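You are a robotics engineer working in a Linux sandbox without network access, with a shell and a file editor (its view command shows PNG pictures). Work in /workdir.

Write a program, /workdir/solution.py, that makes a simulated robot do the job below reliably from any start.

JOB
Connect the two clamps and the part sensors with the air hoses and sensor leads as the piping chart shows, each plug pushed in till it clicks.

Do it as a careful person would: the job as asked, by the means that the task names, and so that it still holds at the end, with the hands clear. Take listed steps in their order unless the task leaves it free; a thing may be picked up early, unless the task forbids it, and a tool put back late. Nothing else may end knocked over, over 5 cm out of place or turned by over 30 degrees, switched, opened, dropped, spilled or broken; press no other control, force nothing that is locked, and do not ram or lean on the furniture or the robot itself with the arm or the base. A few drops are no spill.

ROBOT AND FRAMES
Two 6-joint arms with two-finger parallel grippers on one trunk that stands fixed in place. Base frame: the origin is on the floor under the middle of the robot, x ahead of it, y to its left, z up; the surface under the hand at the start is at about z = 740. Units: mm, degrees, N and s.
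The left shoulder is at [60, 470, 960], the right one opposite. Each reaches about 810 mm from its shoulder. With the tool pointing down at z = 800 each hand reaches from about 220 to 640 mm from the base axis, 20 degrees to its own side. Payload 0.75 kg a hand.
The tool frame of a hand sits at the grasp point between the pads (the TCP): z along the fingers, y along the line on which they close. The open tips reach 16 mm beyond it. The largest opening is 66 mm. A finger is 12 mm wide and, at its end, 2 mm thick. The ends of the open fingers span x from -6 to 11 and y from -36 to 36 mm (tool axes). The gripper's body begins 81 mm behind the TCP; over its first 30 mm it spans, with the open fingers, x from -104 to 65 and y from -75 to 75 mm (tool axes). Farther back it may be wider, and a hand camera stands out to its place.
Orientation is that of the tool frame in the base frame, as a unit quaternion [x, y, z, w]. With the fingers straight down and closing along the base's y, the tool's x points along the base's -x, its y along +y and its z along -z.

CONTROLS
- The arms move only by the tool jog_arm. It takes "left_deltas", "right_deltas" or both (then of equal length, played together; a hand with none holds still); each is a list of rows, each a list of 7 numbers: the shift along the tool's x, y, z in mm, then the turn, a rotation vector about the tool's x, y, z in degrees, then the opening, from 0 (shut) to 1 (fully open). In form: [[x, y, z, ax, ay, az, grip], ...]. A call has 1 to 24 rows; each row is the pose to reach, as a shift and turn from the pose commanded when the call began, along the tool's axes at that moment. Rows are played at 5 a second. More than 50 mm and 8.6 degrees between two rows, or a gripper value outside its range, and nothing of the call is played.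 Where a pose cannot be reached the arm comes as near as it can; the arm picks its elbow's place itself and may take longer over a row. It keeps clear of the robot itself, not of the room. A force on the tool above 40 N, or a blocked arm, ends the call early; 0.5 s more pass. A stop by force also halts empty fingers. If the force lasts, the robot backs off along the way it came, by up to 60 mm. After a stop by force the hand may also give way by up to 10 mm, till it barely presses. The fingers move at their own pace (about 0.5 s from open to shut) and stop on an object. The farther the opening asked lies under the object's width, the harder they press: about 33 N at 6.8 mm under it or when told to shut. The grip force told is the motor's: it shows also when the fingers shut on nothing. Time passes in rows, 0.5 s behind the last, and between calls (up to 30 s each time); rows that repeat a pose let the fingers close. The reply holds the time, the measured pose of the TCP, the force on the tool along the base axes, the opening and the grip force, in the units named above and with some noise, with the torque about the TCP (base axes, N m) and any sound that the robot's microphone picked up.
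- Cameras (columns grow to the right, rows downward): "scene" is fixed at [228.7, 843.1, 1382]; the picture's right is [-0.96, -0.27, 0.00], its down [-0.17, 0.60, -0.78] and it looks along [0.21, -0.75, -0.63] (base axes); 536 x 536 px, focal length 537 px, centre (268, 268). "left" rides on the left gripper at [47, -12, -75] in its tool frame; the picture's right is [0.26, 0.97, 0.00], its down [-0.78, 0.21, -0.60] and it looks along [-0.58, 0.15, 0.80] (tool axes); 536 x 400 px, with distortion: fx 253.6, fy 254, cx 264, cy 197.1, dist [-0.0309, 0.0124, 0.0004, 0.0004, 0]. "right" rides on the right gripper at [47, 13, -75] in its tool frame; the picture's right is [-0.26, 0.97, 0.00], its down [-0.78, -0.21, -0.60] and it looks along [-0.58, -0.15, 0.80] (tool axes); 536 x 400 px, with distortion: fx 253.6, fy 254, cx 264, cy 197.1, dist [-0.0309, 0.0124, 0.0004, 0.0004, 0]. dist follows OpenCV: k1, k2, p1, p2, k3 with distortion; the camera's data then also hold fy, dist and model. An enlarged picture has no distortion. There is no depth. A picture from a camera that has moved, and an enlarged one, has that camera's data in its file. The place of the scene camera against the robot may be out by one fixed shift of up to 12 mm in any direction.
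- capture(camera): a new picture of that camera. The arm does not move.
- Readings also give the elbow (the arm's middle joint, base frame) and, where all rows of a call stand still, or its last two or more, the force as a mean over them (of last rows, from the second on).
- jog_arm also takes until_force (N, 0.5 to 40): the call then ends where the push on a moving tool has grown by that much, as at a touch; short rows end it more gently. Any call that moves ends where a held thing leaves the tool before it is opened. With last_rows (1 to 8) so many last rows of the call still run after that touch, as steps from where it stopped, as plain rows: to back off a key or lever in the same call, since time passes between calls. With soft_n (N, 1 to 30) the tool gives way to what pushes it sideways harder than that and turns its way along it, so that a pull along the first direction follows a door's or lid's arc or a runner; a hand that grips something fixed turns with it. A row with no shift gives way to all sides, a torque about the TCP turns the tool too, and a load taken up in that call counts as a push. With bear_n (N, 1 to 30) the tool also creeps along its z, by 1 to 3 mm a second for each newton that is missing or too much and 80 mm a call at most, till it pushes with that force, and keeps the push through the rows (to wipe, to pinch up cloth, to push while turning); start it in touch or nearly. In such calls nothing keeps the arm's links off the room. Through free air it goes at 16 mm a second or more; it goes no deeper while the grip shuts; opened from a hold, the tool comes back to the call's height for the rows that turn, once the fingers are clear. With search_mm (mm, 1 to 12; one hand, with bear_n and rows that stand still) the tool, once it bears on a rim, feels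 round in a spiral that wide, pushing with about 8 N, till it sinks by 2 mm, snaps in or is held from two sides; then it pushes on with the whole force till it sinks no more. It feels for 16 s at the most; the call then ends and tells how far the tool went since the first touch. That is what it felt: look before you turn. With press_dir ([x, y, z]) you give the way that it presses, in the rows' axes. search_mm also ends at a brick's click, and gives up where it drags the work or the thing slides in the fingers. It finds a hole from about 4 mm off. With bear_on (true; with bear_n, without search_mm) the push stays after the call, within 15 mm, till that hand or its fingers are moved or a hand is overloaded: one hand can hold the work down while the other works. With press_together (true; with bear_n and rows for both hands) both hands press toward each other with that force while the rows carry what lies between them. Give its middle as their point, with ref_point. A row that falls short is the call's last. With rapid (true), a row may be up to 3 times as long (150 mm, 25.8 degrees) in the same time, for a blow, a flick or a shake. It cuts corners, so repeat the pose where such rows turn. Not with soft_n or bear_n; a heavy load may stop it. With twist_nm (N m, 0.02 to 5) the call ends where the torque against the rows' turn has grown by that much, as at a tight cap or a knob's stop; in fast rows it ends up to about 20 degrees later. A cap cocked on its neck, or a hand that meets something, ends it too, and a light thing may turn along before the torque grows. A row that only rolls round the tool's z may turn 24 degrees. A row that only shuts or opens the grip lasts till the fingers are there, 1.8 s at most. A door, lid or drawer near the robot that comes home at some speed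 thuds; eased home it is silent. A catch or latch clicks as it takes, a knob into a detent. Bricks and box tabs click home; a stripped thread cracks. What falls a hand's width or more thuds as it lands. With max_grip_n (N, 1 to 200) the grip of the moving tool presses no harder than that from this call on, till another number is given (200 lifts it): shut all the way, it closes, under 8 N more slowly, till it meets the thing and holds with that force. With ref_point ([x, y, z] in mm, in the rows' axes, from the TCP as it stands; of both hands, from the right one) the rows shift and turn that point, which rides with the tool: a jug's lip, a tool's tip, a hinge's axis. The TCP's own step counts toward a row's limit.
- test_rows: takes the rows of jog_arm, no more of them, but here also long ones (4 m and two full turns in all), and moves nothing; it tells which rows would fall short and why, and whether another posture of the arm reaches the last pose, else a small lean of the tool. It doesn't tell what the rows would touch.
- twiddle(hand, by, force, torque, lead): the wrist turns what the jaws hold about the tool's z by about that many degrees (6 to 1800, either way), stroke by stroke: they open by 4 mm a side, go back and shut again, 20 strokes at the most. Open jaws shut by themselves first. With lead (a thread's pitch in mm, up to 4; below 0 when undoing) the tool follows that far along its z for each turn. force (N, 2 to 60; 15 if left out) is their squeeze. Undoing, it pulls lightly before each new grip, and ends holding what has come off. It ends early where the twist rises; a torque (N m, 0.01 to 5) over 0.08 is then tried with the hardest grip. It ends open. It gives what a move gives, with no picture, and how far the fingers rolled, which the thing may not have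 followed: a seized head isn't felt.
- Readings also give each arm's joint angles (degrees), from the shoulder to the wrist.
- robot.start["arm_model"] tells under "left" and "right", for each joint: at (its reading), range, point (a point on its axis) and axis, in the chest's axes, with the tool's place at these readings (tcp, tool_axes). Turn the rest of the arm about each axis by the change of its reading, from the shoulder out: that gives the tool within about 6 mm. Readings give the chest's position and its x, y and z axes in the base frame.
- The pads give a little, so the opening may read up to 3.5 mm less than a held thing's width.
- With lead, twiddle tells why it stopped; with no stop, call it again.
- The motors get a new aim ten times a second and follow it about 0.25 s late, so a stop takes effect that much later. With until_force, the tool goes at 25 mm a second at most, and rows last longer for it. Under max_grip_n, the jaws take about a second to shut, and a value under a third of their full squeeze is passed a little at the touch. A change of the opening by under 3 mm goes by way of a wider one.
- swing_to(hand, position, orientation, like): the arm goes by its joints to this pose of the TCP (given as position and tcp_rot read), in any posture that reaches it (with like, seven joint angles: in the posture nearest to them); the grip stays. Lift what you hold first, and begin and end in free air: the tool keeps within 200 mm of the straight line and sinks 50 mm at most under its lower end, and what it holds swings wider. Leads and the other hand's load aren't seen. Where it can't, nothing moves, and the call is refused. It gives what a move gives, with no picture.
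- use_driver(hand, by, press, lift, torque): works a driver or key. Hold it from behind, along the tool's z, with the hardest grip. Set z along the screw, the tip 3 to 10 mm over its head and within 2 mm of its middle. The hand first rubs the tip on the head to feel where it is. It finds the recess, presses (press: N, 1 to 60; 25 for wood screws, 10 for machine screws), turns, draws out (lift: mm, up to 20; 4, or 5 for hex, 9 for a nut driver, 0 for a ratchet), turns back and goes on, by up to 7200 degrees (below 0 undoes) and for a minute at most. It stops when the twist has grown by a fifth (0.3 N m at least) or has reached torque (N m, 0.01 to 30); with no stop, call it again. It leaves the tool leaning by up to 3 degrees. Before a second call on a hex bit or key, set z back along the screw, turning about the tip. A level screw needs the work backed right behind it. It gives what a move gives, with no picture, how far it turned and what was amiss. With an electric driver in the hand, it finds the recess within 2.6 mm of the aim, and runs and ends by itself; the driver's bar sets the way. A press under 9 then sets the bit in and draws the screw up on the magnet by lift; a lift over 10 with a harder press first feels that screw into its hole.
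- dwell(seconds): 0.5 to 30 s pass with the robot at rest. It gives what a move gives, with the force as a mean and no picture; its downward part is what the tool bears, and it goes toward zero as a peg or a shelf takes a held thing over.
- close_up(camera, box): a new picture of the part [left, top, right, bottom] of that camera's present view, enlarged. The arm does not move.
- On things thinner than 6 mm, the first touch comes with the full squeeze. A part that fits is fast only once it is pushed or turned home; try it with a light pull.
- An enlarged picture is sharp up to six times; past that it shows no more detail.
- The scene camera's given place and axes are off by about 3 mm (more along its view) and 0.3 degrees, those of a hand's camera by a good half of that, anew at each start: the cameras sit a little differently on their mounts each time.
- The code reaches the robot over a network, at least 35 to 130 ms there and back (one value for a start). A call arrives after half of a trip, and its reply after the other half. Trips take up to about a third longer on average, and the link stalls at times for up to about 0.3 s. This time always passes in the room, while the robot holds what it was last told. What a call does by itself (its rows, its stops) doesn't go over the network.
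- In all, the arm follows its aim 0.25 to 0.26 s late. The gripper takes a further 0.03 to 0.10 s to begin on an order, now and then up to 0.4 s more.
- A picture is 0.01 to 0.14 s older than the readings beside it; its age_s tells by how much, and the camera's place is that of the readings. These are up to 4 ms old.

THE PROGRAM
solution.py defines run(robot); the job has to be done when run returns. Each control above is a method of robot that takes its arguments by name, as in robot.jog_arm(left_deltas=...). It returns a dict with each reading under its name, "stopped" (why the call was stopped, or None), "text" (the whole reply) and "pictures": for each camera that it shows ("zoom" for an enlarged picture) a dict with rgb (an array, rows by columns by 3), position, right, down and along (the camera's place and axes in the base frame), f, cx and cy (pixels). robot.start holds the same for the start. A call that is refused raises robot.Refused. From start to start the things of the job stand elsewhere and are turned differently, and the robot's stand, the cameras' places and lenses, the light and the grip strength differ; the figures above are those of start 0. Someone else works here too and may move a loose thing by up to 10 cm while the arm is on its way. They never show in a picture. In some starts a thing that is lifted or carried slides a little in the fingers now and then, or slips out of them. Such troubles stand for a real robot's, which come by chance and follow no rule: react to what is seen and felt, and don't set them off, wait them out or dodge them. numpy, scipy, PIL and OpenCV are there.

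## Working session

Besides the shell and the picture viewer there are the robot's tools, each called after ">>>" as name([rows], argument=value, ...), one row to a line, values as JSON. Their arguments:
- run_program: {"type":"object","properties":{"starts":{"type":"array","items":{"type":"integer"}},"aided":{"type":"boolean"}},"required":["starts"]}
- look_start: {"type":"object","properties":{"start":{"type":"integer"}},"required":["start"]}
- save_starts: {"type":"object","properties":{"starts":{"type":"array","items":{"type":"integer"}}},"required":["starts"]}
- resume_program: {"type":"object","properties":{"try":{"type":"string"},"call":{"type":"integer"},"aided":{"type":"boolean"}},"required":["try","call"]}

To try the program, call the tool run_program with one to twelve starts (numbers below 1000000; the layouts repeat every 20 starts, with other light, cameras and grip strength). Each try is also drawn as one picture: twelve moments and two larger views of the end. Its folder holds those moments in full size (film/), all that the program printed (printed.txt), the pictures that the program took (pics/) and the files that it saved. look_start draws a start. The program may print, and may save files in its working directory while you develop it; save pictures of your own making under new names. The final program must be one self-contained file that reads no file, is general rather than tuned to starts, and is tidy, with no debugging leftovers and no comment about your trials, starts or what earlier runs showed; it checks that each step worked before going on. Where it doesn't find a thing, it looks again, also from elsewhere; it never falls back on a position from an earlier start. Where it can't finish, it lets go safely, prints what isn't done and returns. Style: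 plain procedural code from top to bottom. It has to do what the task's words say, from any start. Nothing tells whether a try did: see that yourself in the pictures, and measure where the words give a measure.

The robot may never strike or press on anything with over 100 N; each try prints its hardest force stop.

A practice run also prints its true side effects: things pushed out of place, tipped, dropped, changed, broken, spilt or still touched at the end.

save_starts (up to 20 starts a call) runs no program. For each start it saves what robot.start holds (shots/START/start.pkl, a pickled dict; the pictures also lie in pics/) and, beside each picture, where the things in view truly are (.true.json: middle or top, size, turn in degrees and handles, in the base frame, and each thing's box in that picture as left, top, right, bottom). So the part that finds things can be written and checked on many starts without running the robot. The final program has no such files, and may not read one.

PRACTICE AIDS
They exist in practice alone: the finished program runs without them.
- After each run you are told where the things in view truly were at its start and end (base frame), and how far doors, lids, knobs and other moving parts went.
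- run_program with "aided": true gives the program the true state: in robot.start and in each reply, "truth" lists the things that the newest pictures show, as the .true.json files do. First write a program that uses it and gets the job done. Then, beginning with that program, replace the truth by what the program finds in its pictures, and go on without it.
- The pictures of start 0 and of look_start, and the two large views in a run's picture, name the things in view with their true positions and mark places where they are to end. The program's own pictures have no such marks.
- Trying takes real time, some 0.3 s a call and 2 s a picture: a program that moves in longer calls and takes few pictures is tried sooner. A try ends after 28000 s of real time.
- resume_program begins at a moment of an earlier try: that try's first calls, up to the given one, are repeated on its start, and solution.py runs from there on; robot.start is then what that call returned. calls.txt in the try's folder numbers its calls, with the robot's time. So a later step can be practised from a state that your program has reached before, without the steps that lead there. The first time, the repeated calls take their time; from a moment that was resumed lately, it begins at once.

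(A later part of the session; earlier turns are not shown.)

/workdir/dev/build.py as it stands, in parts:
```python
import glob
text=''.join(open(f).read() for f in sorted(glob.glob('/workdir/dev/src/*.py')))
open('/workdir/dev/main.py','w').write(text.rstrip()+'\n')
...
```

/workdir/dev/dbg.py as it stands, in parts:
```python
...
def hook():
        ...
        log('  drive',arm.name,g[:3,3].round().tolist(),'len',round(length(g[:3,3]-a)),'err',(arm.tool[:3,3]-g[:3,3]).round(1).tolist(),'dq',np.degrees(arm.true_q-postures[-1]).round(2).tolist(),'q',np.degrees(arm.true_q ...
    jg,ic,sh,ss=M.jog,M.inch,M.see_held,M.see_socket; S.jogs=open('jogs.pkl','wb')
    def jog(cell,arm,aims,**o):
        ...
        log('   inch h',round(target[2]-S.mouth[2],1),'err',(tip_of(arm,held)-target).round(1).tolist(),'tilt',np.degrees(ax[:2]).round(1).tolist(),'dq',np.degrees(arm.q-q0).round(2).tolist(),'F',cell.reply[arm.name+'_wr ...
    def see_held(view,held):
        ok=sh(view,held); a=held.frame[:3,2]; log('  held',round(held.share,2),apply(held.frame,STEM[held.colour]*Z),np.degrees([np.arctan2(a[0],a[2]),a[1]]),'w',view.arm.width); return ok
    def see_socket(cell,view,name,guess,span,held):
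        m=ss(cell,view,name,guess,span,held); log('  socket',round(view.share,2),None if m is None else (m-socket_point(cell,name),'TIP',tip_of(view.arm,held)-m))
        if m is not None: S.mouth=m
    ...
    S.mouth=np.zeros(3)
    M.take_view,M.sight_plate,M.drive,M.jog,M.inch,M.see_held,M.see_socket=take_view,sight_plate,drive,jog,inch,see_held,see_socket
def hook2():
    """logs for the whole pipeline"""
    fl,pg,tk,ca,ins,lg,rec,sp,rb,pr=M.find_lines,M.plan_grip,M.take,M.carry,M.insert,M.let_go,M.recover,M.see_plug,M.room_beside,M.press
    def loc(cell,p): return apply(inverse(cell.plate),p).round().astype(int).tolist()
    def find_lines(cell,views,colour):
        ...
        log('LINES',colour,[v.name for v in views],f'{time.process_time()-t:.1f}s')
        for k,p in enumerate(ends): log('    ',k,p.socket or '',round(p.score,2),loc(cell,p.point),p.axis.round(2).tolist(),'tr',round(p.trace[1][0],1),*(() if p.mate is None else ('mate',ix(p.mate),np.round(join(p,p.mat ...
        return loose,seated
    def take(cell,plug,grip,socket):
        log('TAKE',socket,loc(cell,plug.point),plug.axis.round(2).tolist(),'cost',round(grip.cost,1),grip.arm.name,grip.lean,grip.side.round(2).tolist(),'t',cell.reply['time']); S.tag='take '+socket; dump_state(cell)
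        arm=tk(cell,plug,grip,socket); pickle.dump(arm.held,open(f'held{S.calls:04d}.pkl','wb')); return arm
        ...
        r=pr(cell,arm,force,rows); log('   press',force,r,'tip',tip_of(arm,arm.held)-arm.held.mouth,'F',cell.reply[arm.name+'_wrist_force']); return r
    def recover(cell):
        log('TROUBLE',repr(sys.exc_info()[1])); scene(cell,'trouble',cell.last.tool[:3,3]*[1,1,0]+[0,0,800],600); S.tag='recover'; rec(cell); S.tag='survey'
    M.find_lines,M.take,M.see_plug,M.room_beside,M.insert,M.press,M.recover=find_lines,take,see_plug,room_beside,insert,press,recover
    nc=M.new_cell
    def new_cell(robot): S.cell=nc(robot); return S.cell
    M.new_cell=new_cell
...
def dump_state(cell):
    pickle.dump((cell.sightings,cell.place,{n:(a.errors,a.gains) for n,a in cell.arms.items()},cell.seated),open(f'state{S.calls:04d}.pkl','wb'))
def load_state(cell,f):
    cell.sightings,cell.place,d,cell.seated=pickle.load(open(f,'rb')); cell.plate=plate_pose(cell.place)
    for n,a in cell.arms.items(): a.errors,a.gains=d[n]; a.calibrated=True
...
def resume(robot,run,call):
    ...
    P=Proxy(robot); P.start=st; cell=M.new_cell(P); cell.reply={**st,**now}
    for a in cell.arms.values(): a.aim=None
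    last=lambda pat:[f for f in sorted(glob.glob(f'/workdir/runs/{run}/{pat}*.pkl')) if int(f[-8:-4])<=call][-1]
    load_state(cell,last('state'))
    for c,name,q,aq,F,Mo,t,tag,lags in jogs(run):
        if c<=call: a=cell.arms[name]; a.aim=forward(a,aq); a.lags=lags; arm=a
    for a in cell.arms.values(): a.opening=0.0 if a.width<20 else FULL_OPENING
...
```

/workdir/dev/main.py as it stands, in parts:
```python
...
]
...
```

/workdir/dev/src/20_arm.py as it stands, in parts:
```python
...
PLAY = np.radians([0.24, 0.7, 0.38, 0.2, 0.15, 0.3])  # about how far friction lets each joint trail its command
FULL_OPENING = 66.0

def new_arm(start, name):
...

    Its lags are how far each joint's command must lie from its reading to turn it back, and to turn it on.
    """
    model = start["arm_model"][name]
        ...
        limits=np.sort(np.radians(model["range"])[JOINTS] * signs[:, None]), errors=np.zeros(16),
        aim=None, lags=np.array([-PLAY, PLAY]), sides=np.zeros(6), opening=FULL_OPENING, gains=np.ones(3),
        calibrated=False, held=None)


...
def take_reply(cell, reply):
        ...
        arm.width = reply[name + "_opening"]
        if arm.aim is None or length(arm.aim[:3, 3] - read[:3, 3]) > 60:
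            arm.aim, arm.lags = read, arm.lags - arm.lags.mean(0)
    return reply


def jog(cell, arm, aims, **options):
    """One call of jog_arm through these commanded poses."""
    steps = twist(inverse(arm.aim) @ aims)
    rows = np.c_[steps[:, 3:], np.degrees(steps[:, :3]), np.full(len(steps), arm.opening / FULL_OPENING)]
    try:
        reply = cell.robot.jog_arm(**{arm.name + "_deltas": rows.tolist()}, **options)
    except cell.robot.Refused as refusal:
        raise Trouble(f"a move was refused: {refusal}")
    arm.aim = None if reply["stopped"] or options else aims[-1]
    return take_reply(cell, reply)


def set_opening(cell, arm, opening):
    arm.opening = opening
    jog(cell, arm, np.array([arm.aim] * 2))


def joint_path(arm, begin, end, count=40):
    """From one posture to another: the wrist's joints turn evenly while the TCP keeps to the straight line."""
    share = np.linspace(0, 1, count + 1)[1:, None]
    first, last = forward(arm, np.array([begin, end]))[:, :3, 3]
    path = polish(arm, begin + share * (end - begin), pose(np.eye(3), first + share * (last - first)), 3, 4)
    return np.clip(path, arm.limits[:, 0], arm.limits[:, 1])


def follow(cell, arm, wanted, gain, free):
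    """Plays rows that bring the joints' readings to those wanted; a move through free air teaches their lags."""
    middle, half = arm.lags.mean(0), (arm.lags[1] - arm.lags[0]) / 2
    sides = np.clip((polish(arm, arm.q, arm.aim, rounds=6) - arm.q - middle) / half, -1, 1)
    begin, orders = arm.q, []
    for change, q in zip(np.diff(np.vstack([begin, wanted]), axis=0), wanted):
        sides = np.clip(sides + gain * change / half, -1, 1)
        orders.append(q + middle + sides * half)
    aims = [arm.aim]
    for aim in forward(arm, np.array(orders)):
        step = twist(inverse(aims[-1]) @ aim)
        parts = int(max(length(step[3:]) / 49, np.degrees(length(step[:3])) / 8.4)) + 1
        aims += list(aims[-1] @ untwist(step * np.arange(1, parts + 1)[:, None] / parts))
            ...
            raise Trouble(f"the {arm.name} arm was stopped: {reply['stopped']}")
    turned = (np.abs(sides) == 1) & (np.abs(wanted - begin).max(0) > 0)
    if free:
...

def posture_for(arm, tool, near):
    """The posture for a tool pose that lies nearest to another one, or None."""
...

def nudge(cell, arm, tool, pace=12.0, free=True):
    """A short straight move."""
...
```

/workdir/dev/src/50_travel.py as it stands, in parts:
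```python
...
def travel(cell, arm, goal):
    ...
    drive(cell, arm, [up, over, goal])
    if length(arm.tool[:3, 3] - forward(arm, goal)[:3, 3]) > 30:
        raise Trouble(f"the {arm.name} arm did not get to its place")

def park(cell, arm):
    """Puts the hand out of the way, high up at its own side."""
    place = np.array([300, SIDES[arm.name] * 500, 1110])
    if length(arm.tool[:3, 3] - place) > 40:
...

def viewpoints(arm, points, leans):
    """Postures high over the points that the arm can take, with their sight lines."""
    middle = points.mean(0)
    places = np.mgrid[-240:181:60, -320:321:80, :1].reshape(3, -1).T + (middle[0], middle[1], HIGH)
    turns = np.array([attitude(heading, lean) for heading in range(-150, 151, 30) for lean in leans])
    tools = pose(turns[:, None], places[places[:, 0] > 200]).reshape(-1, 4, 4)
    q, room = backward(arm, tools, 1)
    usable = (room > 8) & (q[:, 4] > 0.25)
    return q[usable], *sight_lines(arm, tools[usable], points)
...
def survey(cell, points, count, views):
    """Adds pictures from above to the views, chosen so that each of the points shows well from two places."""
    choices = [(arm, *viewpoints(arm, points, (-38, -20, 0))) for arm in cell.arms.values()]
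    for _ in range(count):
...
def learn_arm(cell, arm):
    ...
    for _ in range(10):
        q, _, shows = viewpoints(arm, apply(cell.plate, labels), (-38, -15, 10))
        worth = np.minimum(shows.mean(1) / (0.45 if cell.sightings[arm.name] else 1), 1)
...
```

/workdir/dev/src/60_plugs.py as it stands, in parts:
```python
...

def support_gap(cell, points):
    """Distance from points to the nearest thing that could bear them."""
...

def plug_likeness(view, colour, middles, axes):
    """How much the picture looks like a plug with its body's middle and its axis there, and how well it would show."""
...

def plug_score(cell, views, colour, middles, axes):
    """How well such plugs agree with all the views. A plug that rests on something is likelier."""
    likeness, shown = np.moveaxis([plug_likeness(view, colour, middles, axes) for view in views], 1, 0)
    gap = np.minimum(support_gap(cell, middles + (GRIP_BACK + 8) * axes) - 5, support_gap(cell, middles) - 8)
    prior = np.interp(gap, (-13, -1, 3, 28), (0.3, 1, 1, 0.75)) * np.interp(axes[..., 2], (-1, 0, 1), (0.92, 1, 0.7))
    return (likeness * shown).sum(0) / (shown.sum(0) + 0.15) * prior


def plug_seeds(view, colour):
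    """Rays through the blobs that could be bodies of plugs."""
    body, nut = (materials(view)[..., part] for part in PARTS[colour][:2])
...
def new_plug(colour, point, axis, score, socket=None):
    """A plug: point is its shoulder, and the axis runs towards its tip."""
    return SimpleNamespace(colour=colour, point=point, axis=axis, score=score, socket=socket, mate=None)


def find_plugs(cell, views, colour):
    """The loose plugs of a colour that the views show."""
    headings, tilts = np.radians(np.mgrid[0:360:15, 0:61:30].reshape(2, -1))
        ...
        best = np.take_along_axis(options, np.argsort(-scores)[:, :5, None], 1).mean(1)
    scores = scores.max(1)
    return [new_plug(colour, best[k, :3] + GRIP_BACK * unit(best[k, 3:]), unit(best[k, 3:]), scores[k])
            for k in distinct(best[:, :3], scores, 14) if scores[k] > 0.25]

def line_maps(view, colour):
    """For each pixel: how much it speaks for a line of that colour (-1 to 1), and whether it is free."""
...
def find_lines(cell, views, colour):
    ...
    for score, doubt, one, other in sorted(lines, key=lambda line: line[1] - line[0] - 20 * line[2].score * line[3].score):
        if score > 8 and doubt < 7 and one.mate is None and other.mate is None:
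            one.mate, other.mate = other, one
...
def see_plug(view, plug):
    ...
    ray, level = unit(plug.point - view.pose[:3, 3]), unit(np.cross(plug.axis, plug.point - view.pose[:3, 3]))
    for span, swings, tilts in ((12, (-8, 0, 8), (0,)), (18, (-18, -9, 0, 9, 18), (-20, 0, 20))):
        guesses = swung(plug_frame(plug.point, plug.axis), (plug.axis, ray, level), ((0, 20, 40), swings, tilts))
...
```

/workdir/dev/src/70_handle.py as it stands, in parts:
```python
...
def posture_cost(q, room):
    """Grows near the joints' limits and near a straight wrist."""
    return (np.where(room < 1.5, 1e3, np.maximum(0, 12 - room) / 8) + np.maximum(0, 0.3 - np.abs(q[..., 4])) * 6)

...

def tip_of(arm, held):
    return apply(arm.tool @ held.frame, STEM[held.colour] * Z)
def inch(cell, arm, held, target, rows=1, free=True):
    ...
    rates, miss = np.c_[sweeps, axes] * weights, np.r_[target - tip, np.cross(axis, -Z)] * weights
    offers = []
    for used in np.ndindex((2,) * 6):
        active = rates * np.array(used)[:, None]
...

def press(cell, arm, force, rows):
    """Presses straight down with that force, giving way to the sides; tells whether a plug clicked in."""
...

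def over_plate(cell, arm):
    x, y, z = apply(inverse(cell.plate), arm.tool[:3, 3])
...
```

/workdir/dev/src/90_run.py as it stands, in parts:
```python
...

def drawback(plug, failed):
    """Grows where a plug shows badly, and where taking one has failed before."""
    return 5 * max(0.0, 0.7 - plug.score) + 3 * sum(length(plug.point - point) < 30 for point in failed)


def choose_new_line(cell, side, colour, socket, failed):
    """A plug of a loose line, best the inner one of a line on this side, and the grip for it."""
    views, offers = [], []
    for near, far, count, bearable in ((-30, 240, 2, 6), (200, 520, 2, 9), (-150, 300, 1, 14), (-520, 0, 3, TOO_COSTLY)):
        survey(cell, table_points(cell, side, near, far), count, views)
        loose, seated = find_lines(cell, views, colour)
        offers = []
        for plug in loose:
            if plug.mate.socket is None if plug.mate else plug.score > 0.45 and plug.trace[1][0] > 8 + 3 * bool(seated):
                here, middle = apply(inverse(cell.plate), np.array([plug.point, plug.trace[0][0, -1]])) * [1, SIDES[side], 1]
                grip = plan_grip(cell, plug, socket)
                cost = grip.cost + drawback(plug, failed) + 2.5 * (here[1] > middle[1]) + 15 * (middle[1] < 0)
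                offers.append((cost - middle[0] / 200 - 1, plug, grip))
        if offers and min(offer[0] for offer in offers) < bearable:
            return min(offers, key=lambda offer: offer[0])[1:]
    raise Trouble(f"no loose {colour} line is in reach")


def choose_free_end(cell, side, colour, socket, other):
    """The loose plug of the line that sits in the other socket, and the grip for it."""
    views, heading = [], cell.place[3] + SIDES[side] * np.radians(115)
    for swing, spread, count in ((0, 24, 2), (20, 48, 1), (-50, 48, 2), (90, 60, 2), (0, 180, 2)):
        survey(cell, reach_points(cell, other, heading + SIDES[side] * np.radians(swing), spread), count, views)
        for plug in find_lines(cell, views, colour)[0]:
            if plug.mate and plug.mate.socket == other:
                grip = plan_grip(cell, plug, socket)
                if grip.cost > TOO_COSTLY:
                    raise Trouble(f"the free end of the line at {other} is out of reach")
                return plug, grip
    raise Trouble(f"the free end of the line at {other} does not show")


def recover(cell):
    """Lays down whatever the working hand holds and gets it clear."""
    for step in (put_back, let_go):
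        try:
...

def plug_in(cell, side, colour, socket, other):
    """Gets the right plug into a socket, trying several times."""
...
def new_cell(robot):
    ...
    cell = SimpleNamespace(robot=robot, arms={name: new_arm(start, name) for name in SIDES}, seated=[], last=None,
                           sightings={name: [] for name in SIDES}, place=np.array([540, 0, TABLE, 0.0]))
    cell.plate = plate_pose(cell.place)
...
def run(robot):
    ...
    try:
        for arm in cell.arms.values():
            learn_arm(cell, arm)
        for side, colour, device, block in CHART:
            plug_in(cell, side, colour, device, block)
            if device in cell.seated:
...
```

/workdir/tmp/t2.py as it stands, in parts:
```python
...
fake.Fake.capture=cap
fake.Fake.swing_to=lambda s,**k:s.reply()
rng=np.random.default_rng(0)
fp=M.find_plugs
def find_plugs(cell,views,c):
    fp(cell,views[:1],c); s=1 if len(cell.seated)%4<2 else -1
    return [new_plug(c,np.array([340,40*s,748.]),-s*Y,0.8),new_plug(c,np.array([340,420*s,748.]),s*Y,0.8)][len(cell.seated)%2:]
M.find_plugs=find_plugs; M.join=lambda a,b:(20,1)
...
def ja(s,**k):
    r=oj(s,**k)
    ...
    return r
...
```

```bash
cd /workdir; cp -r dev/src dev/src_019; python3 - <<'E'
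import re
def sub(f,a,b,n=1):
    s=open(f).read(); assert s.count(a)>=1,(f,a); open(f,'w').write(s.replace(a,b) if n==0 else s.replace(a,b,n))
def between(f,a,b,new):
    s=open(f).read(); i=s.index(a); j=s.index(b,i) if b else len(s); open(f,'w').write(s[:i]+new+s[j:])
A='dev/src/20_arm.py'
sub(A,"FULL_OPENING = 66.0","GIVE = 1e-3 / np.array([80, 250, 210, 70, 160, 20])  # how far each joint yields, in radians per N mm\nFULL_OPENING = 66.0")
sub(A,'''    Its lags are how far each joint's command must lie from its reading to turn it back, and to turn it on.
''','''    Its order is the posture last commanded, or None where that is not known. Its lags are how far each joint's
    command must lie from its reading to turn it back, and to turn it on.
''')
sub(A,"aim=None, lags","order=None, lags")
between(A,"        if arm.aim is None or length(","def joint_path",'''    return reply


def command(cell, arm, order, control, **arguments):
    """One call that moves an arm and, if all goes well, leaves it commanded to that posture."""
    try:
        reply = take_reply(cell, control(**arguments))
    except cell.robot.Refused as refusal:
        raise Trouble(f"a move was refused: {refusal}")
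    cell.sounds += str(reply.get("heard"))
    arm.order = None if reply["stopped"] else order
    if reply["stopped"]:
        raise Trouble(f"the {arm.name} arm was stopped: {reply['stopped']}")


def swing(cell, arm, order):
    """Commands a posture outright."""
    tool = forward(arm, order)
    command(cell, arm, order, cell.robot.swing_to, hand=arm.name, position=tool[:3, 3].tolist(),
            orientation=Rotation.from_matrix(tool[:3, :3]).as_quat().tolist(),
            like=np.insert(np.degrees(order) * arm.signs, 2, 0).tolist())


def known_order(cell, arm):
    """The posture that is commanded. Where that is not known, the arm is told to stay where it is."""
    if arm.order is None:
        order = np.clip(arm.q + arm.lags.mean(0), arm.limits[:, 0] + 0.002, arm.limits[:, 1] - 0.002)
        try:
            swing(cell, arm, order)
        except Trouble:
            arm.order = order
    return arm.order


def jog(cell, arm, orders):
    """Commands these postures in turn by rows, with more rows between those that lie too far apart."""
    path = [known_order(cell, arm)]
    for order in orders:
        step = twist(inverse(forward(arm, path[-1])) @ forward(arm, order))
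        parts = int(max(length(step[3:]) / 47, np.degrees(length(step[:3])) / 8)) + 1
        path += list(np.linspace(path[-1], order, parts + 1)[1:])
    for first in range(1, len(path), 24):
        part = np.array(path[first:first + 24])
        steps = twist(inverse(forward(arm, arm.order)) @ forward(arm, part))
        rows = np.c_[steps[:, 3:], np.degrees(steps[:, :3]), np.full(len(steps), arm.opening / FULL_OPENING)]
        command(cell, arm, part[-1], cell.robot.jog_arm, **{arm.name + "_deltas": rows.tolist()})


def play(cell, arm, orders):
    """Commands these postures in turn. Rows cannot lead through a straight wrist, so there the arm swings."""
    orders = np.clip(orders, arm.limits[:, 0] + 0.002, arm.limits[:, 1] - 0.002)
    orders = np.vstack([orders[:-1][np.abs(orders[:-1, 4]) > 0.08], orders[-1]])
    bends = np.r_[known_order(cell, arm)[4], orders[:, 4]]
    done = 0
    for at in np.flatnonzero(bends[1:] * bends[:-1] < 0.012):
        jog(cell, arm, orders[done:at])
        swing(cell, arm, orders[at])
        done = at + 1
    jog(cell, arm, orders[done:])


def set_opening(cell, arm, opening):
    arm.opening = opening
    jog(cell, arm, [known_order(cell, arm)] * 2)


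''')
between(A,"    sides = np.clip((polish(arm, arm.q, arm.aim","    turned = ",'''    sides = np.clip((known_order(cell, arm) - arm.q - middle) / half, -1, 1)
    begin, orders = arm.q, []
    for change, q in zip(np.diff(np.vstack([begin, wanted]), axis=0), wanted):
        sides = np.clip(sides + gain * change / half, -1, 1)
        orders.append(q + middle + sides * half)
    play(cell, arm, np.array(orders))
    if np.abs(wanted[-1] - arm.q).max() > 0.12:
        arm.order = None
        raise Trouble(f"the {arm.name} arm did not get to its place")
''')
between(A,"def posture_for","def nudge","")
T='dev/src/50_travel.py'
between(T,'    if length(arm.tool[:3, 3] - forward(arm, goal)[:3, 3]) > 30',"\n\ndef park","")
sub(T,"def viewpoints(arm, points, leans):","def viewpoints(cell, arm, points, leans):")
sub(T,'''    middle = points.mean(0)
    places = np.mgrid[-240:181:60, -320:321:80, :1].reshape(3, -1).T + (middle[0], middle[1], HIGH)
''','''    middle = points.mean(0)[:2] + cell.random.uniform(-30, 30, 2)
    places = np.mgrid[-240:181:60, -320:321:80, :1].reshape(3, -1).T + (*middle, HIGH)
''')
sub(T,"*viewpoints(arm, points,","*viewpoints(cell, arm, points,")
sub(T,"= viewpoints(arm, apply","= viewpoints(cell, arm, apply")
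sub(T,"usable = (room > 8) & (q[:, 4] > 0.25)","usable = (room > 10) & (q[:, 4] > 0.35)")

P='dev/src/60_plugs.py'
between(P,"def support_gap","def plug_likeness","")
between(P,"def plug_score","def plug_seeds",'''def plug_score(cell, views, colour, middles, axes):
    """How well such plugs agree with all the views. It takes more views to believe in one that is off the table."""
    likeness, shown = np.moveaxis([plug_likeness(view, colour, middles, axes) for view in views], 1, 0)
    lowest = np.minimum(middles[..., 2] + (GRIP_BACK + 8) * axes[..., 2] - 5, middles[..., 2] - 8) - cell.place[2]
    gap = np.minimum(lowest, free_space(cell, middles) - 8)
    prior = np.interp(gap, (-13, -1), (0.3, 1)) * np.interp(axes[..., 2], (-1, 0, 1), (0.85, 1, 0.7))
    return (likeness * shown).sum(0) / (shown.sum(0) + np.interp(lowest, (3, 14), (0.15, 0.7))) * prior


''')
sub(P,"return SimpleNamespace(colour=colour, point=point, axis=axis, score=score, socket=socket, mate=None)",
 "return SimpleNamespace(colour=colour, point=point, axis=axis, score=score, socket=socket, mate=None, sure=False)")
between(P,"    scores = scores.max(1)\n    return [new_plug","def line_maps",'''    scores, plugs = scores.max(1), []
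    for index in np.argsort(-scores)[:(scores > 0.25).sum()]:
        middle, axis = best[index, :3], unit(best[index, 3:])
        sights = own_sights(views, colour, middle, axis, plugs)
        if len(sights):
            plugs.append(new_plug(colour, middle + GRIP_BACK * axis, axis, scores[index]))
            plugs[-1].sure = length(np.cross(sights[:, None], sights)).max() > 0.2
    return plugs


''')
sub(P,"def find_plugs(",'''def own_sights(views, colour, middle, axis, others):
    """The sight lines along which a plug shows there that is none of the others."""
    sights = []
    for view in views:
        likeness, shown = plug_likeness(view, colour, middle, axis)
        sight = unit(middle - view.pose[:3, 3])
        apart = [length(np.cross(other.point - GRIP_BACK * other.axis - middle, sight)) for other in others]
        if likeness > 0.2 and shown > 0.25 and min(apart, default=99) > 12:
            sights.append(sight)
    return np.array(sights)


def find_plugs(''')
sub(P,'"""The loose plugs of a colour that the views show."""','"""The loose plugs of a colour that the views show; those that show from two places are sure."""')
sub(P,"        if score > 8 and doubt < 7 and one.mate is None and other.mate is None:","        if score > 16 and doubt < 5 and one.mate is None and other.mate is None:")
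between(P,"    for span, swings, tilts in","        offers = []\n        for frame",'''    for span, swings, tilts, depths in ((12, (-8, 0, 8), (0,), [0]), (18, (-18, -9, 0, 9, 18), (-20, 0, 20), [0]),
                                        (18, (-12, 0, 12), (-25, 0, 25), [-22, 22])):
        guesses = np.vstack([swung(plug_frame(plug.point + depth * ray, plug.axis), (plug.axis, ray, level),
                                   ((0, 20, 40), swings, tilts)) for depth in depths])
''')

H='dev/src/70_handle.py'
sub(H,"np.maximum(0, 0.3 - np.abs(q[..., 4])) * 6)","np.maximum(0, 0.5 - np.abs(q[..., 4])) * 6)")
between(H,"def tip_of","def over_plate",'''def tip_of(arm):
    return apply(arm.tool @ arm.held.frame, STEM[arm.held.colour] * Z)


def tip_offset(arm):
    """The way from the held plug's tip to the middle of the socket's mouth: to the side, and how deep the tip is in."""
    offset = arm.held.mouth - tip_of(arm)
    return offset[:2], offset[2]


def upright(arm, height):
    """The tool pose nearest to the present one that has the plug upright with its tip so high over the socket."""
    held = arm.held
    axis = (arm.tool @ held.frame)[:3, 2]
    rotation = turn(unit(np.cross(axis, -Z)) * np.arccos(np.clip(-axis[2], -1, 1))) @ arm.tool[:3, :3]
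    return pose(rotation, held.mouth + height * Z - rotation @ apply(held.frame, STEM[held.colour] * Z))


def inch(cell, arm, height):
    """Brings the plug upright over the socket. Turning a joint back is inexact, so it is avoided if that will do."""
    _, points, axes = chain(arm, arm.true_q)
    tip, axis = tip_of(arm), (arm.tool @ arm.held.frame)[:3, 2]
    sweeps = np.cross(axes, tip - points)
    weights = np.array([1, 1, 0.5, 18, 18, 6])
    rates, miss = np.c_[sweeps, axes] * weights, np.r_[arm.held.mouth + height * Z - tip, np.cross(axis, -Z)] * weights
    offers = []
    for used in np.ndindex((2,) * 6):
        active = rates * np.array(used)[:, None]
        change = np.linalg.solve(active @ active.T + 30 * np.eye(6), active @ miss)
        doubt = length(sweeps) * used * np.where(change * arm.sides > 0, 0.0004, 0.0015)
        offers.append((((miss - change @ rates) ** 2).sum() + (doubt ** 2).sum(), change))
    change = min(offers, key=lambda offer: offer[0])[1]
    follow(cell, arm, (arm.q + change)[None], 100, tip_offset(arm)[1] < -1)


def bear(cell, arm, depth, force):
    """Takes the plug along the socket's axis towards that depth. The soft joints are led on so as to add the force."""
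    change = polish(arm, arm.true_q, upright(arm, -depth), rounds=8) - arm.true_q
    _, points, axes = chain(arm, arm.true_q)
    lags = arm.lags[0] + (arm.lags[1] - arm.lags[0]) * ramp(change, -0.002, 0.002)
    order = arm.q + change + lags + GIVE * (np.cross(axes, tip_of(arm) - points) @ force)
    play(cell, arm, np.linspace(known_order(cell, arm), order, 4)[[1, 2, 3, 3]])


def ease_off(cell, arm):
    play(cell, arm, np.linspace(known_order(cell, arm), arm.q + arm.lags.mean(0), 4)[1:])


def look_at_socket(cell, arm, socket, span):
    """Measures the held plug and the socket's mouth in one picture; tells whether both show."""
    view = socket_view(cell, arm)
    shows = see_held(view, arm.held)
    mouth = see_socket(cell, view, socket, arm.held.mouth, span, arm.held)
    if mouth is not None:
        arm.held.mouth = mouth
    return shows and mouth is not None


def enter(cell, arm, socket):
    """Sets the plug's tip into the socket by sight, sliding it over the rim if it lands there; tells if it went in."""
    shows = look_at_socket(cell, arm, socket, 8)
    if arm.held.frame[2, 2] < np.cos(np.radians(82)):
        raise Trouble("the plug has turned too far in the fingers")
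    nudge(cell, arm, upright(arm, 8), 8)
    inch(cell, arm, 5)
    look_at_socket(cell, arm, socket, 4 if shows else 8)
    for height in (3, 2, 1.5, 1.5):
        inch(cell, arm, height)
        aside, depth = tip_offset(arm)
        if depth > -0.3 or depth > -3 and length(aside) < 0.7:
            break
    for slide in (0, 1.5, 3, 3):
        bear(cell, arm, 5, np.r_[slide * unit(tip_offset(arm)[0]), -1.5])
        if tip_offset(arm)[1] > 2.5:
            return True
        if not slide:
            look_at_socket(cell, arm, socket, 3)
    return False


def push_home(cell, arm):
    """Pushes the plug in, harder step by step and steering against any drift, till it clicks; tells whether it did."""
    sideways, cell.sounds = np.zeros(2), ""
    for force in (4, 10, 15, 20, 24, 28):
        aside, depth = tip_offset(arm)
        sideways = np.clip(sideways + 0.8 * aside, -6, 6)
        bear(cell, arm, max(STEM[arm.held.colour] - 4, depth) + 3, np.r_[sideways, -force])
        if "snap" in cell.sounds or force > 4 and tip_offset(arm)[1] < 3.5:
            break
    return "snap" in cell.sounds


def insert(cell, arm, socket):
    """Gets the held plug from above the socket into it."""
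    arm.held.mouth = socket_point(cell, socket)
    for _ in range(4):
        clicked = enter(cell, arm, socket) and push_home(cell, arm)
        ease_off(cell, arm)
        if clicked:
            return
        nudge(cell, arm, shifted(arm.tool, (tip_offset(arm)[1] + HOVER + 2) * Z), 8, False)
    raise Trouble("the plug does not click in")


''')

R='dev/src/90_run.py'
between(R,"def drawback","def recover",'''def drawback(plug, failed):
    """Grows where a plug shows badly, and where taking one has failed before."""
    return 5 * max(0.0, 0.7 - plug.score) + 3 * sum(length(plug.point - point) < 30 for point in failed)


def far_end(cell, plug, socket):
    """About how the other plug of a loose line will lie once this one is in the socket."""
    point = plug.mate.point if plug.mate else 2 * plug.trace[0][0, -1] - plug.point
    way = (point - socket_point(cell, socket)) * [1, 1, 0]
    point = socket_point(cell, socket) + unit(way) * np.clip(length(way), 200, 290) + (8 - SOCKET_TOP) * Z
    return new_plug(plug.colour, point, unit(unit(way) - plug.axis * [1, 1, 0]), 1.0)


def line_offers(cell, views, line, failed):
    """Ways to begin a loose line. Best is the outer plug of a line on this side, taken to the device."""
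    side, colour, device, block = line
    loose, seated = find_lines(cell, views, colour)
    offers = []
    for plug in loose:
        if plug.mate.socket is None if plug.mate else plug.score > 0.45 and plug.trace[1][0] > 8 + 3 * bool(seated):
            here, middle = apply(inverse(cell.plate), np.array([plug.point, plug.trace[0][0, -1]])) * [1, SIDES[side], 1]
            extras = (0, 9) if here[1] > middle[1] else (6, 5)
            for extra, (socket, other) in zip(extras, ((device, block), (block, device))):
                cost = extra + drawback(plug, failed) + 15 * (middle[1] < 0) - middle[0] / 200 - 1
                if cost < min([offer.cost for offer in offers], default=np.inf):
                    grip, rest = plan_grip(cell, plug, socket), far_end(cell, plug, socket)
                    cost += grip.cost + min(plan_grip(cell, rest, other).cost - 2, 12)
                    offers.append(SimpleNamespace(cost=cost, plug=plug, grip=grip, socket=socket, rest=rest.point))
    return offers


def end_offers(cell, views, line, failed):
    """The way to finish a line that has one plug in, if its other plug shows."""
    socket, other = sorted(line[2:], key=lambda name: name in cell.seated)
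    for plug in find_lines(cell, views, line[1])[0]:
        if plug.mate and plug.mate.socket == other and plug.score > 0.35:
            grip = plan_grip(cell, plug, socket)
            if grip.cost > TOO_COSTLY and plug.sure:
                raise Trouble(f"the free end of the line at {other} is out of reach")
            return [SimpleNamespace(cost=0, plug=plug, grip=grip, socket=socket, rest=None)]
    return []


def seek(cell, line, failed):
    """Looks at one region after another till it sees for sure a good way to go on with a line."""
    side, begun = line[0], [socket for socket in line[2:] if socket in cell.seated]
    if begun:
        way = cell.rests[begun[0]] - socket_point(cell, begun[0])
        heading, find_offers = np.arctan2(way[1], way[0]), end_offers
        regions = [(reach_points(cell, begun[0], heading + np.radians(swerve), spread), count, 1) for swerve, spread, count
                   in ((0, 18, 2), (0, 42, 1), (-45, 42, 2), (45, 42, 2), (0, 180, 2))]
    else:
        find_offers = line_offers
        regions = [(table_points(cell, side, near, far), count, bearable) for near, far, count, bearable
                   in ((210, 510, 2, 5), (-30, 240, 2, 10), (-150, 450, 1, 16), (-510, 0, 3, TOO_COSTLY))]
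    views = []
    for points, count, bearable in regions:
        for _ in range(2):
            survey(cell, points, count, views)
            best = min(find_offers(cell, views, line, failed), key=lambda offer: offer.cost, default=None)
            if best is None or best.cost > bearable:
                break
            if best.plug.sure:
                return best
            points, count = best.plug.point + np.mgrid[-30:31:30, -30:31:30, :1].reshape(3, -1).T, 1
    raise Trouble("no plug for it shows within reach")


''')
between(R,"def plug_in","def new_cell",'''def connect(cell, line):
    """Plugs both ends of one line of the chart in, trying several times."""
    failed = []
    for _ in range(5):
        try:
            for _ in set(line[2:]) - set(cell.seated):
                offer = seek(cell, line, failed)
                failed.append(offer.plug.point)
                arm = take(cell, offer.plug, offer.grip, offer.socket)
                carry(cell, arm, offer.socket)
                insert(cell, arm, offer.socket)
                cell.seated.append(offer.socket)
                cell.rests[offer.socket] = offer.rest
                let_go(cell, arm)
        except Trouble as trouble:
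            print(f"{line[2]} to {line[3]}: {trouble}")
            recover(cell)


''')
sub(R,'''                           sightings={name: [] for name in SIDES}, place=np.array([540, 0, TABLE, 0.0]))''',
'''                           sightings={name: [] for name in SIDES}, place=np.array([540, 0, TABLE, 0.0]), rests={},
                           sounds="", random=np.random.default_rng(0))''')
between(R,"        for side, colour, device, block in CHART:\n            plug_in","        for arm in cell.arms.values():\n            park","        for line in CHART:\n            connect(cell, line)\n")

D='dev/dbg.py'
between(D,"    jg,ic,sh,ss=","    def see_held",'''    jg,ic,sh,ss,be=M.command,M.inch,M.see_held,M.see_socket,M.bear; S.jogs=open('jogs.pkl','wb')
    def command(cell,arm,order,control,**o):
        try: jg(cell,arm,order,control,**o)
        finally:
            r=cell.reply; pickle.dump((S.calls,arm.name,arm.q,arm.order,r[arm.name+'_wrist_force'],r[arm.name+'_moment'],r['time'],S.tag,arm.lags.copy()),S.jogs); S.jogs.flush()
            if 'like' in o: log('  swing',arm.name,np.degrees(order).round().tolist(),'dq',np.degrees(arm.q-order).round(1).tolist())
    def tipinfo(cell,arm): return ('tip',(tip_of(arm)-arm.held.mouth).round(1).tolist(),'tilt',np.degrees((arm.tool@arm.held.frame)[:2,2]).round(1).tolist(),'F',cell.reply[arm.name+'_wrist_force'])
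    def inch(cell,arm,h): ic(cell,arm,h); log('   inch',h,*tipinfo(cell,arm))
    def bear(cell,arm,d,f): be(cell,arm,d,f); log('   bear',round(d,1),f.round(1).tolist(),*tipinfo(cell,arm))
    M.bear=bear
''')
sub(D,"tip_of(view.arm,held)","tip_of(view.arm)")
sub(D,"M.drive,M.jog,M.inch,M.see_held,M.see_socket=take_view,sight_plate,drive,jog,inch","M.drive,M.command,M.inch,M.see_held,M.see_socket=take_view,sight_plate,drive,command,inch")
sub(D,",M.room_beside,M.press\n",",M.room_beside,None\n")
between(D,"    def press(cell","    def recover","")
sub(D,"M.insert,M.press,M.recover=find_lines,take,see_plug,room_beside,insert,press,recover","M.insert,M.recover=find_lines,take,see_plug,room_beside,insert,recover")
sub(D,"round(p.score,2),loc(cell,p.point)","round(p.score,2),'S' if p.sure else '-',loc(cell,p.point)")
sub(D,"a.gains) for n,a in cell.arms.items()},cell.seated)","a.gains) for n,a in cell.arms.items()},cell.seated,cell.rests)")
sub(D,"cell.sightings,cell.place,d,cell.seated=pickle","cell.sightings,cell.place,d,cell.seated,cell.rests=pickle")
sub(D,"    for a in cell.arms.values(): a.aim=None\n","")
sub(D,"a.aim=forward(a,aq); a.lags=lags","a.order=aq; a.lags=lags")
sub(D,"S.tag='take '+socket; dump_state(cell)","S.tag='take '+socket; dump_state(cell); scene(cell,'take',apply(cell.plate,np.array([-80,0.6*loc(cell,plug.point)[1],50])),700)")
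E
python3 dev/build.py; cat dev/fake.py
```

```text
1508 lines
"""kinematic stand-in for the robot, to catch coding errors (pictures are the start's)"""
import pickle,numpy as np,sys
sys.path.insert(0,'/workdir/dev')
import main as M
from main import *
class Fake:
    class Refused(Exception): pass
    def __init__(s,n=0):
        s.start=pickle.load(open(f'/workdir/shots/{n}/start.pkl','rb')); s.cell=M.new_cell(s); s.q={h:a.q.copy() for h,a in s.cell.arms.items()}; s.rows=0
    def reply(s):
        r=dict(s.start); r['stopped']=None
        for h,a in s.cell.arms.items():
            T=forward(a,s.q[h]); r[h+'_position']=T[:3,3].round(1).tolist(); r[h+'_tcp_rot']=Rotation.from_matrix(T[:3,:3]).as_quat().round(3).tolist()
            j=np.zeros(7); j[JOINTS]=np.degrees(s.q[h]*a.signs); r[h+'_joint angles']=j.round(1).tolist()
        return r
    def jog_arm(s,**kw):
        for h,a in s.cell.arms.items():
            rows=kw.get(h+'_deltas')
            if rows is None: continue
            assert 1<=len(rows)<=24
            T0=last=forward(a,s.q[h])
            for r in rows:
                T=T0@pose(turn(np.radians(r[3:6])),r[:3]); d=twist(inverse(last)@T); s.rows+=1
                assert length(d[3:])<=50 and np.degrees(length(d[:3]))<=8.6,d
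                s.q[h]=polish(a,s.q[h],T,rounds=12); last=T
        return s.reply()
    def capture(s,camera):
        r=s.reply(); p=dict(s.start['pictures'][camera]); a=s.cell.arms[camera]; C=forward(a,s.q[camera])@a.mount
        p.update(position=C[:3,3],right=C[:3,0],down=C[:3,1],along=C[:3,2]); r['pictures']={camera:p,'zoom':p}; return r
    def close_up(s,camera,box): return s.capture(camera)
```

```bash
cd /workdir; cat > tmp/ed.py <<'E'
def sub(f,a,b,n=1):
    s=open(f).read(); assert s.count(a)>=1,(f,a); open(f,'w').write(s.replace(a,b) if n==0 else s.replace(a,b,n))
def between(f,a,b,new):
    s=open(f).read(); i=s.index(a); j=s.index(b,i) if b else len(s); open(f,'w').write(s[:i]+new+s[j:])
HD,A,V,PL,T,SH,P,H,R=['/workdir/dev/src/'+n+'.py' for n in('10_head','20_arm','30_view','40_plate','50_travel','55_shapes','60_plugs','70_handle','90_run')]
D='/workdir/dev/dbg.py'
E
python3 - <<'E'
import sys; sys.path.insert(0,'tmp')
from ed import *
sub(R,"        for _ in range(2):\n            survey(cell, points, count, views)","        for looked_closer in (False, True):\n            survey(cell, points, count, views)")
sub(R,"            if best.plug.sure:\n","            if best.plug.sure or looked_closer:\n")
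sub('dev/fake.py',"    def capture(s","    def swing_to(s,hand,position,orientation,like):\n        a=s.cell.arms[hand]; s.q[hand]=np.radians(like)[JOINTS]*a.signs; return s.reply()\n    def capture(s")
sub('tmp/t2.py',"fake.Fake.swing_to=lambda s,**k:s.reply()\n","")
sub('tmp/t2.py',"[len(cell.seated)%2:]","[:2-len(cell.seated)%2]")
sub('tmp/t2.py',"'bear_n' in k and rng.random()>0.4","rng.random()>0.7")
E
python3 dev/build.py; cat > solution.py <<'E'
import sys; sys.path.insert(0,'/workdir/dev')
from dbg import *
def run(robot): full(robot,2400)
E
time timeout 300 python3 tmp/t2.py 0; grep -v "drive\|held\|socket\|^.\{15,20\}    " tmp/dry/log.txt | cut -c1-200 | head -40; grep bear tmp/dry/log.txt | head
```

```text
1508 lines
Not plugged in: 1, 2, 3, 4, A, D, left SHUT, left OPEN, left ARM, right SHUT, right OPEN, right ARM
rows 822
[c1 v0 0s]   swing right [51.0, 14.0, 72.0, -0.0, 94.0, 51.0] dq [0.0, -0.0, 0.0, -0.0, -0.0, 0.0]
[c3 v0 0s]   swing left [-53.0, 21.0, 69.0, -0.0, 92.0, -52.0] dq [0.0, 0.0, 0.0, 0.0, 0.0, 0.0]
[c5 v1 0s]   sight left rims 100 True moved [0.0, -0.0, 0.0] [0.0, 0.0, -0.0] 0.0s
[c7 v2 0s]   sight left rims 100 True moved [0.0, -0.0, 0.0] [0.0, -0.0, 0.0] 0.0s
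[c9 v3 0s]   sight left rims 100 True moved [-0.0, -0.0, -0.0] [0.0, 0.0, 0.0] 0.0s
[c10 v3 0s]   reply jog_arm None | heard snap []
[c11 v4 0s]   sight left rims 100 True moved [-0.0, -0.0, 0.0] [0.0, -0.0, 0.0] 0.0s
[c12 v4 0s]   reply jog_arm None | heard snap []
[c13 v5 0s]   sight left rims 100 True moved [0.0, -0.0, -0.0] [-0.0, 0.0, 0.0] 0.0s
[c15 v5 0s]   reply jog_arm None | heard snap []
[c17 v6 0s]   sight right rims 100 True moved [-0.0, -0.0, -0.0] [0.0, 0.0, 0.0] 0.0s
[c18 v6 0s]   reply jog_arm None | heard snap []
[c19 v7 0s]   sight right rims 100 True moved [0.0, -0.0, 0.0] [0.0, 0.0, 0.0] 0.0s
[c20 v7 0s]   reply jog_arm None | heard snap []
[c21 v8 0s]   sight right rims 100 True moved [0.0, 0.0, 0.0] [-0.0, 0.0, 0.0] 0.0s
[c23 v9 0s]   sight right rims 100 True moved [-0.0, 0.0, -0.0] [0.0, 0.0, 0.0] 0.0s
[c24 v9 1s]   reply jog_arm None | heard snap []
[c25 v10 1s]   sight right rims 100 True moved [-0.0, -0.0, -0.0] [0.0, -0.0, 0.0] 0.0s
[c27 v10 1s]   reply jog_arm None | heard snap []
[c29 v11 1s]   sight left rims 100 True moved [-0.0, 0.0, 0.0] [-0.0, 0.0, 0.0] 0.0s
[c30 v11 1s]   reply jog_arm None | heard snap []
[c31 v12 1s]   sight left rims 100 True moved [0.0, -0.0, 0.0] [-0.0, -0.0, 0.0] 0.0s
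[c31 v12 2s] LINES yellow [11, 12] 0.9s
[c31 v12 2s]      0  0.8 - [-169, 35, 8] [-0.0, -1.0, -0.0] tr 4.4 mate 1 [20  1]
[c31 v12 2s]      1  0.8 - [-176, 415, 8] [0.0, 1.0, 0.0] tr -3.5 mate 0 [20  1]
[c33 v13 2s]   sight left rims 100 True moved [-0.0, 0.0, -0.0] [-0.0, -0.0, 0.0] 0.0s
[c33 v13 3s] LINES yellow [11, 12, 13] 1.0s
[c33 v13 3s]      0  0.8 - [-169, 35, 8] [-0.0, -1.0, -0.0] tr -2.4 mate 1 [20  1]
[c33 v13 3s]      1  0.8 - [-176, 415, 8] [0.0, 1.0, 0.0] tr -6.2 mate 0 [20  1]
[c33 v13 3s] TAKE left PART [-176, 415, 8] [0.0, 1.0, 0.0] cost 2.0 left 56.0 [0.0, 0.0, 1.0] t 0.0
[c36 v14 4s]   near (array([0., 0., 0.]), 0) 0.6s
[c36 v14 4s]   room 12.0
[c43 v15 4s]   swing left [-39.0, 7.0, 138.0, -50.0, -9.0, 44.0] dq [-0.0, -0.0, 0.0, 0.0, 0.0, -0.0]
[c44 v15 4s] INSERT left PART t 0.0
[c46 v16 4s]   reply jog_arm None | heard snap []
[c47 v16 4s]    inch 5 tip [-2.4, 1.2, 4.0] tilt [-2.0, -0.4] F [-0.4, -0.1, 0.5]
[c49 v17 4s]    inch 3 tip [-0.7, 0.4, 2.6] tilt [-1.9, 0.1] F [-0.4, -0.1, 0.5]
[c50 v17 4s]    inch 2 tip [-0.3, -0.1, 2.1] tilt [-1.6, 0.3] F [-0.4, -0.1, 0.5]
[c51 v17 4s]    bear 5 [0.0, 0.0, -1.5] tip [-3.9, -1.7, -10.3] tilt [-0.3, 0.5] F [-0.4, -0.1, 0.5]
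[c52 v17 4s]   reply jog_arm None | heard snap []
[c51 v17 4s]    bear 5 [0.0, 0.0, -1.5] tip [-3.9, -1.7, -10.3] tilt [-0.3, 0.5] F [-0.4, -0.1, 0.5]
[c52 v17 4s]    bear 13.3 [3.1, 1.4, -4.0] tip [5.0, 11.8, -20.1] tilt [-0.4, 0.5] F [-0.4, -0.1, 0.5]
[c80 v24 6s]    bear 5 [-0.0, -0.0, -1.5] tip [-0.9, 1.4, -9.2] tilt [-0.4, 0.4] F [-0.4, -0.1, 0.5]
[c81 v24 6s]    bear 12.2 [0.7, -1.1, -4.0] tip [-3.9, 0.2, -20.8] tilt [-0.7, 0.4] F [-0.4, -0.1, 0.5]
[c82 v24 6s]    bear 23.8 [3.8, -1.2, -10.0] tip [1.0, 13.7, -44.9] tilt [-1.6, 1.1] F [-0.4, -0.1, 0.5]
[c110 v31 9s]    bear 5 [0.0, 0.0, -1.5] tip [-1.2, -0.6, -8.6] tilt [-0.5, -0.1] F [-0.2, -0.1, 0.8]
[c111 v31 9s]    bear 11.6 [1.0, 0.5, -4.0] tip [-3.7, 0.7, -18.2] tilt [-0.6, -0.3] F [-0.2, -0.1, 0.8]
[c139 v38 11s]    bear 5 [-0.0, -0.0, -1.5] tip [-0.7, -1.1, -8.7] tilt [-0.3, -0.2] F [-0.2, -0.1, 0.8]
[c140 v38 11s]    bear 11.7 [0.5, 0.9, -4.0] tip [-4.0, -0.6, -20.6] tilt [-0.7, -0.5] F [-0.2, -0.1, 0.8]
real	0m11.627s
user	0m11.259s
sys	0m0.450s
```

```bash
cd /workdir; sed -i 's/2400/560/' solution.py
```

```text
(no output)
```

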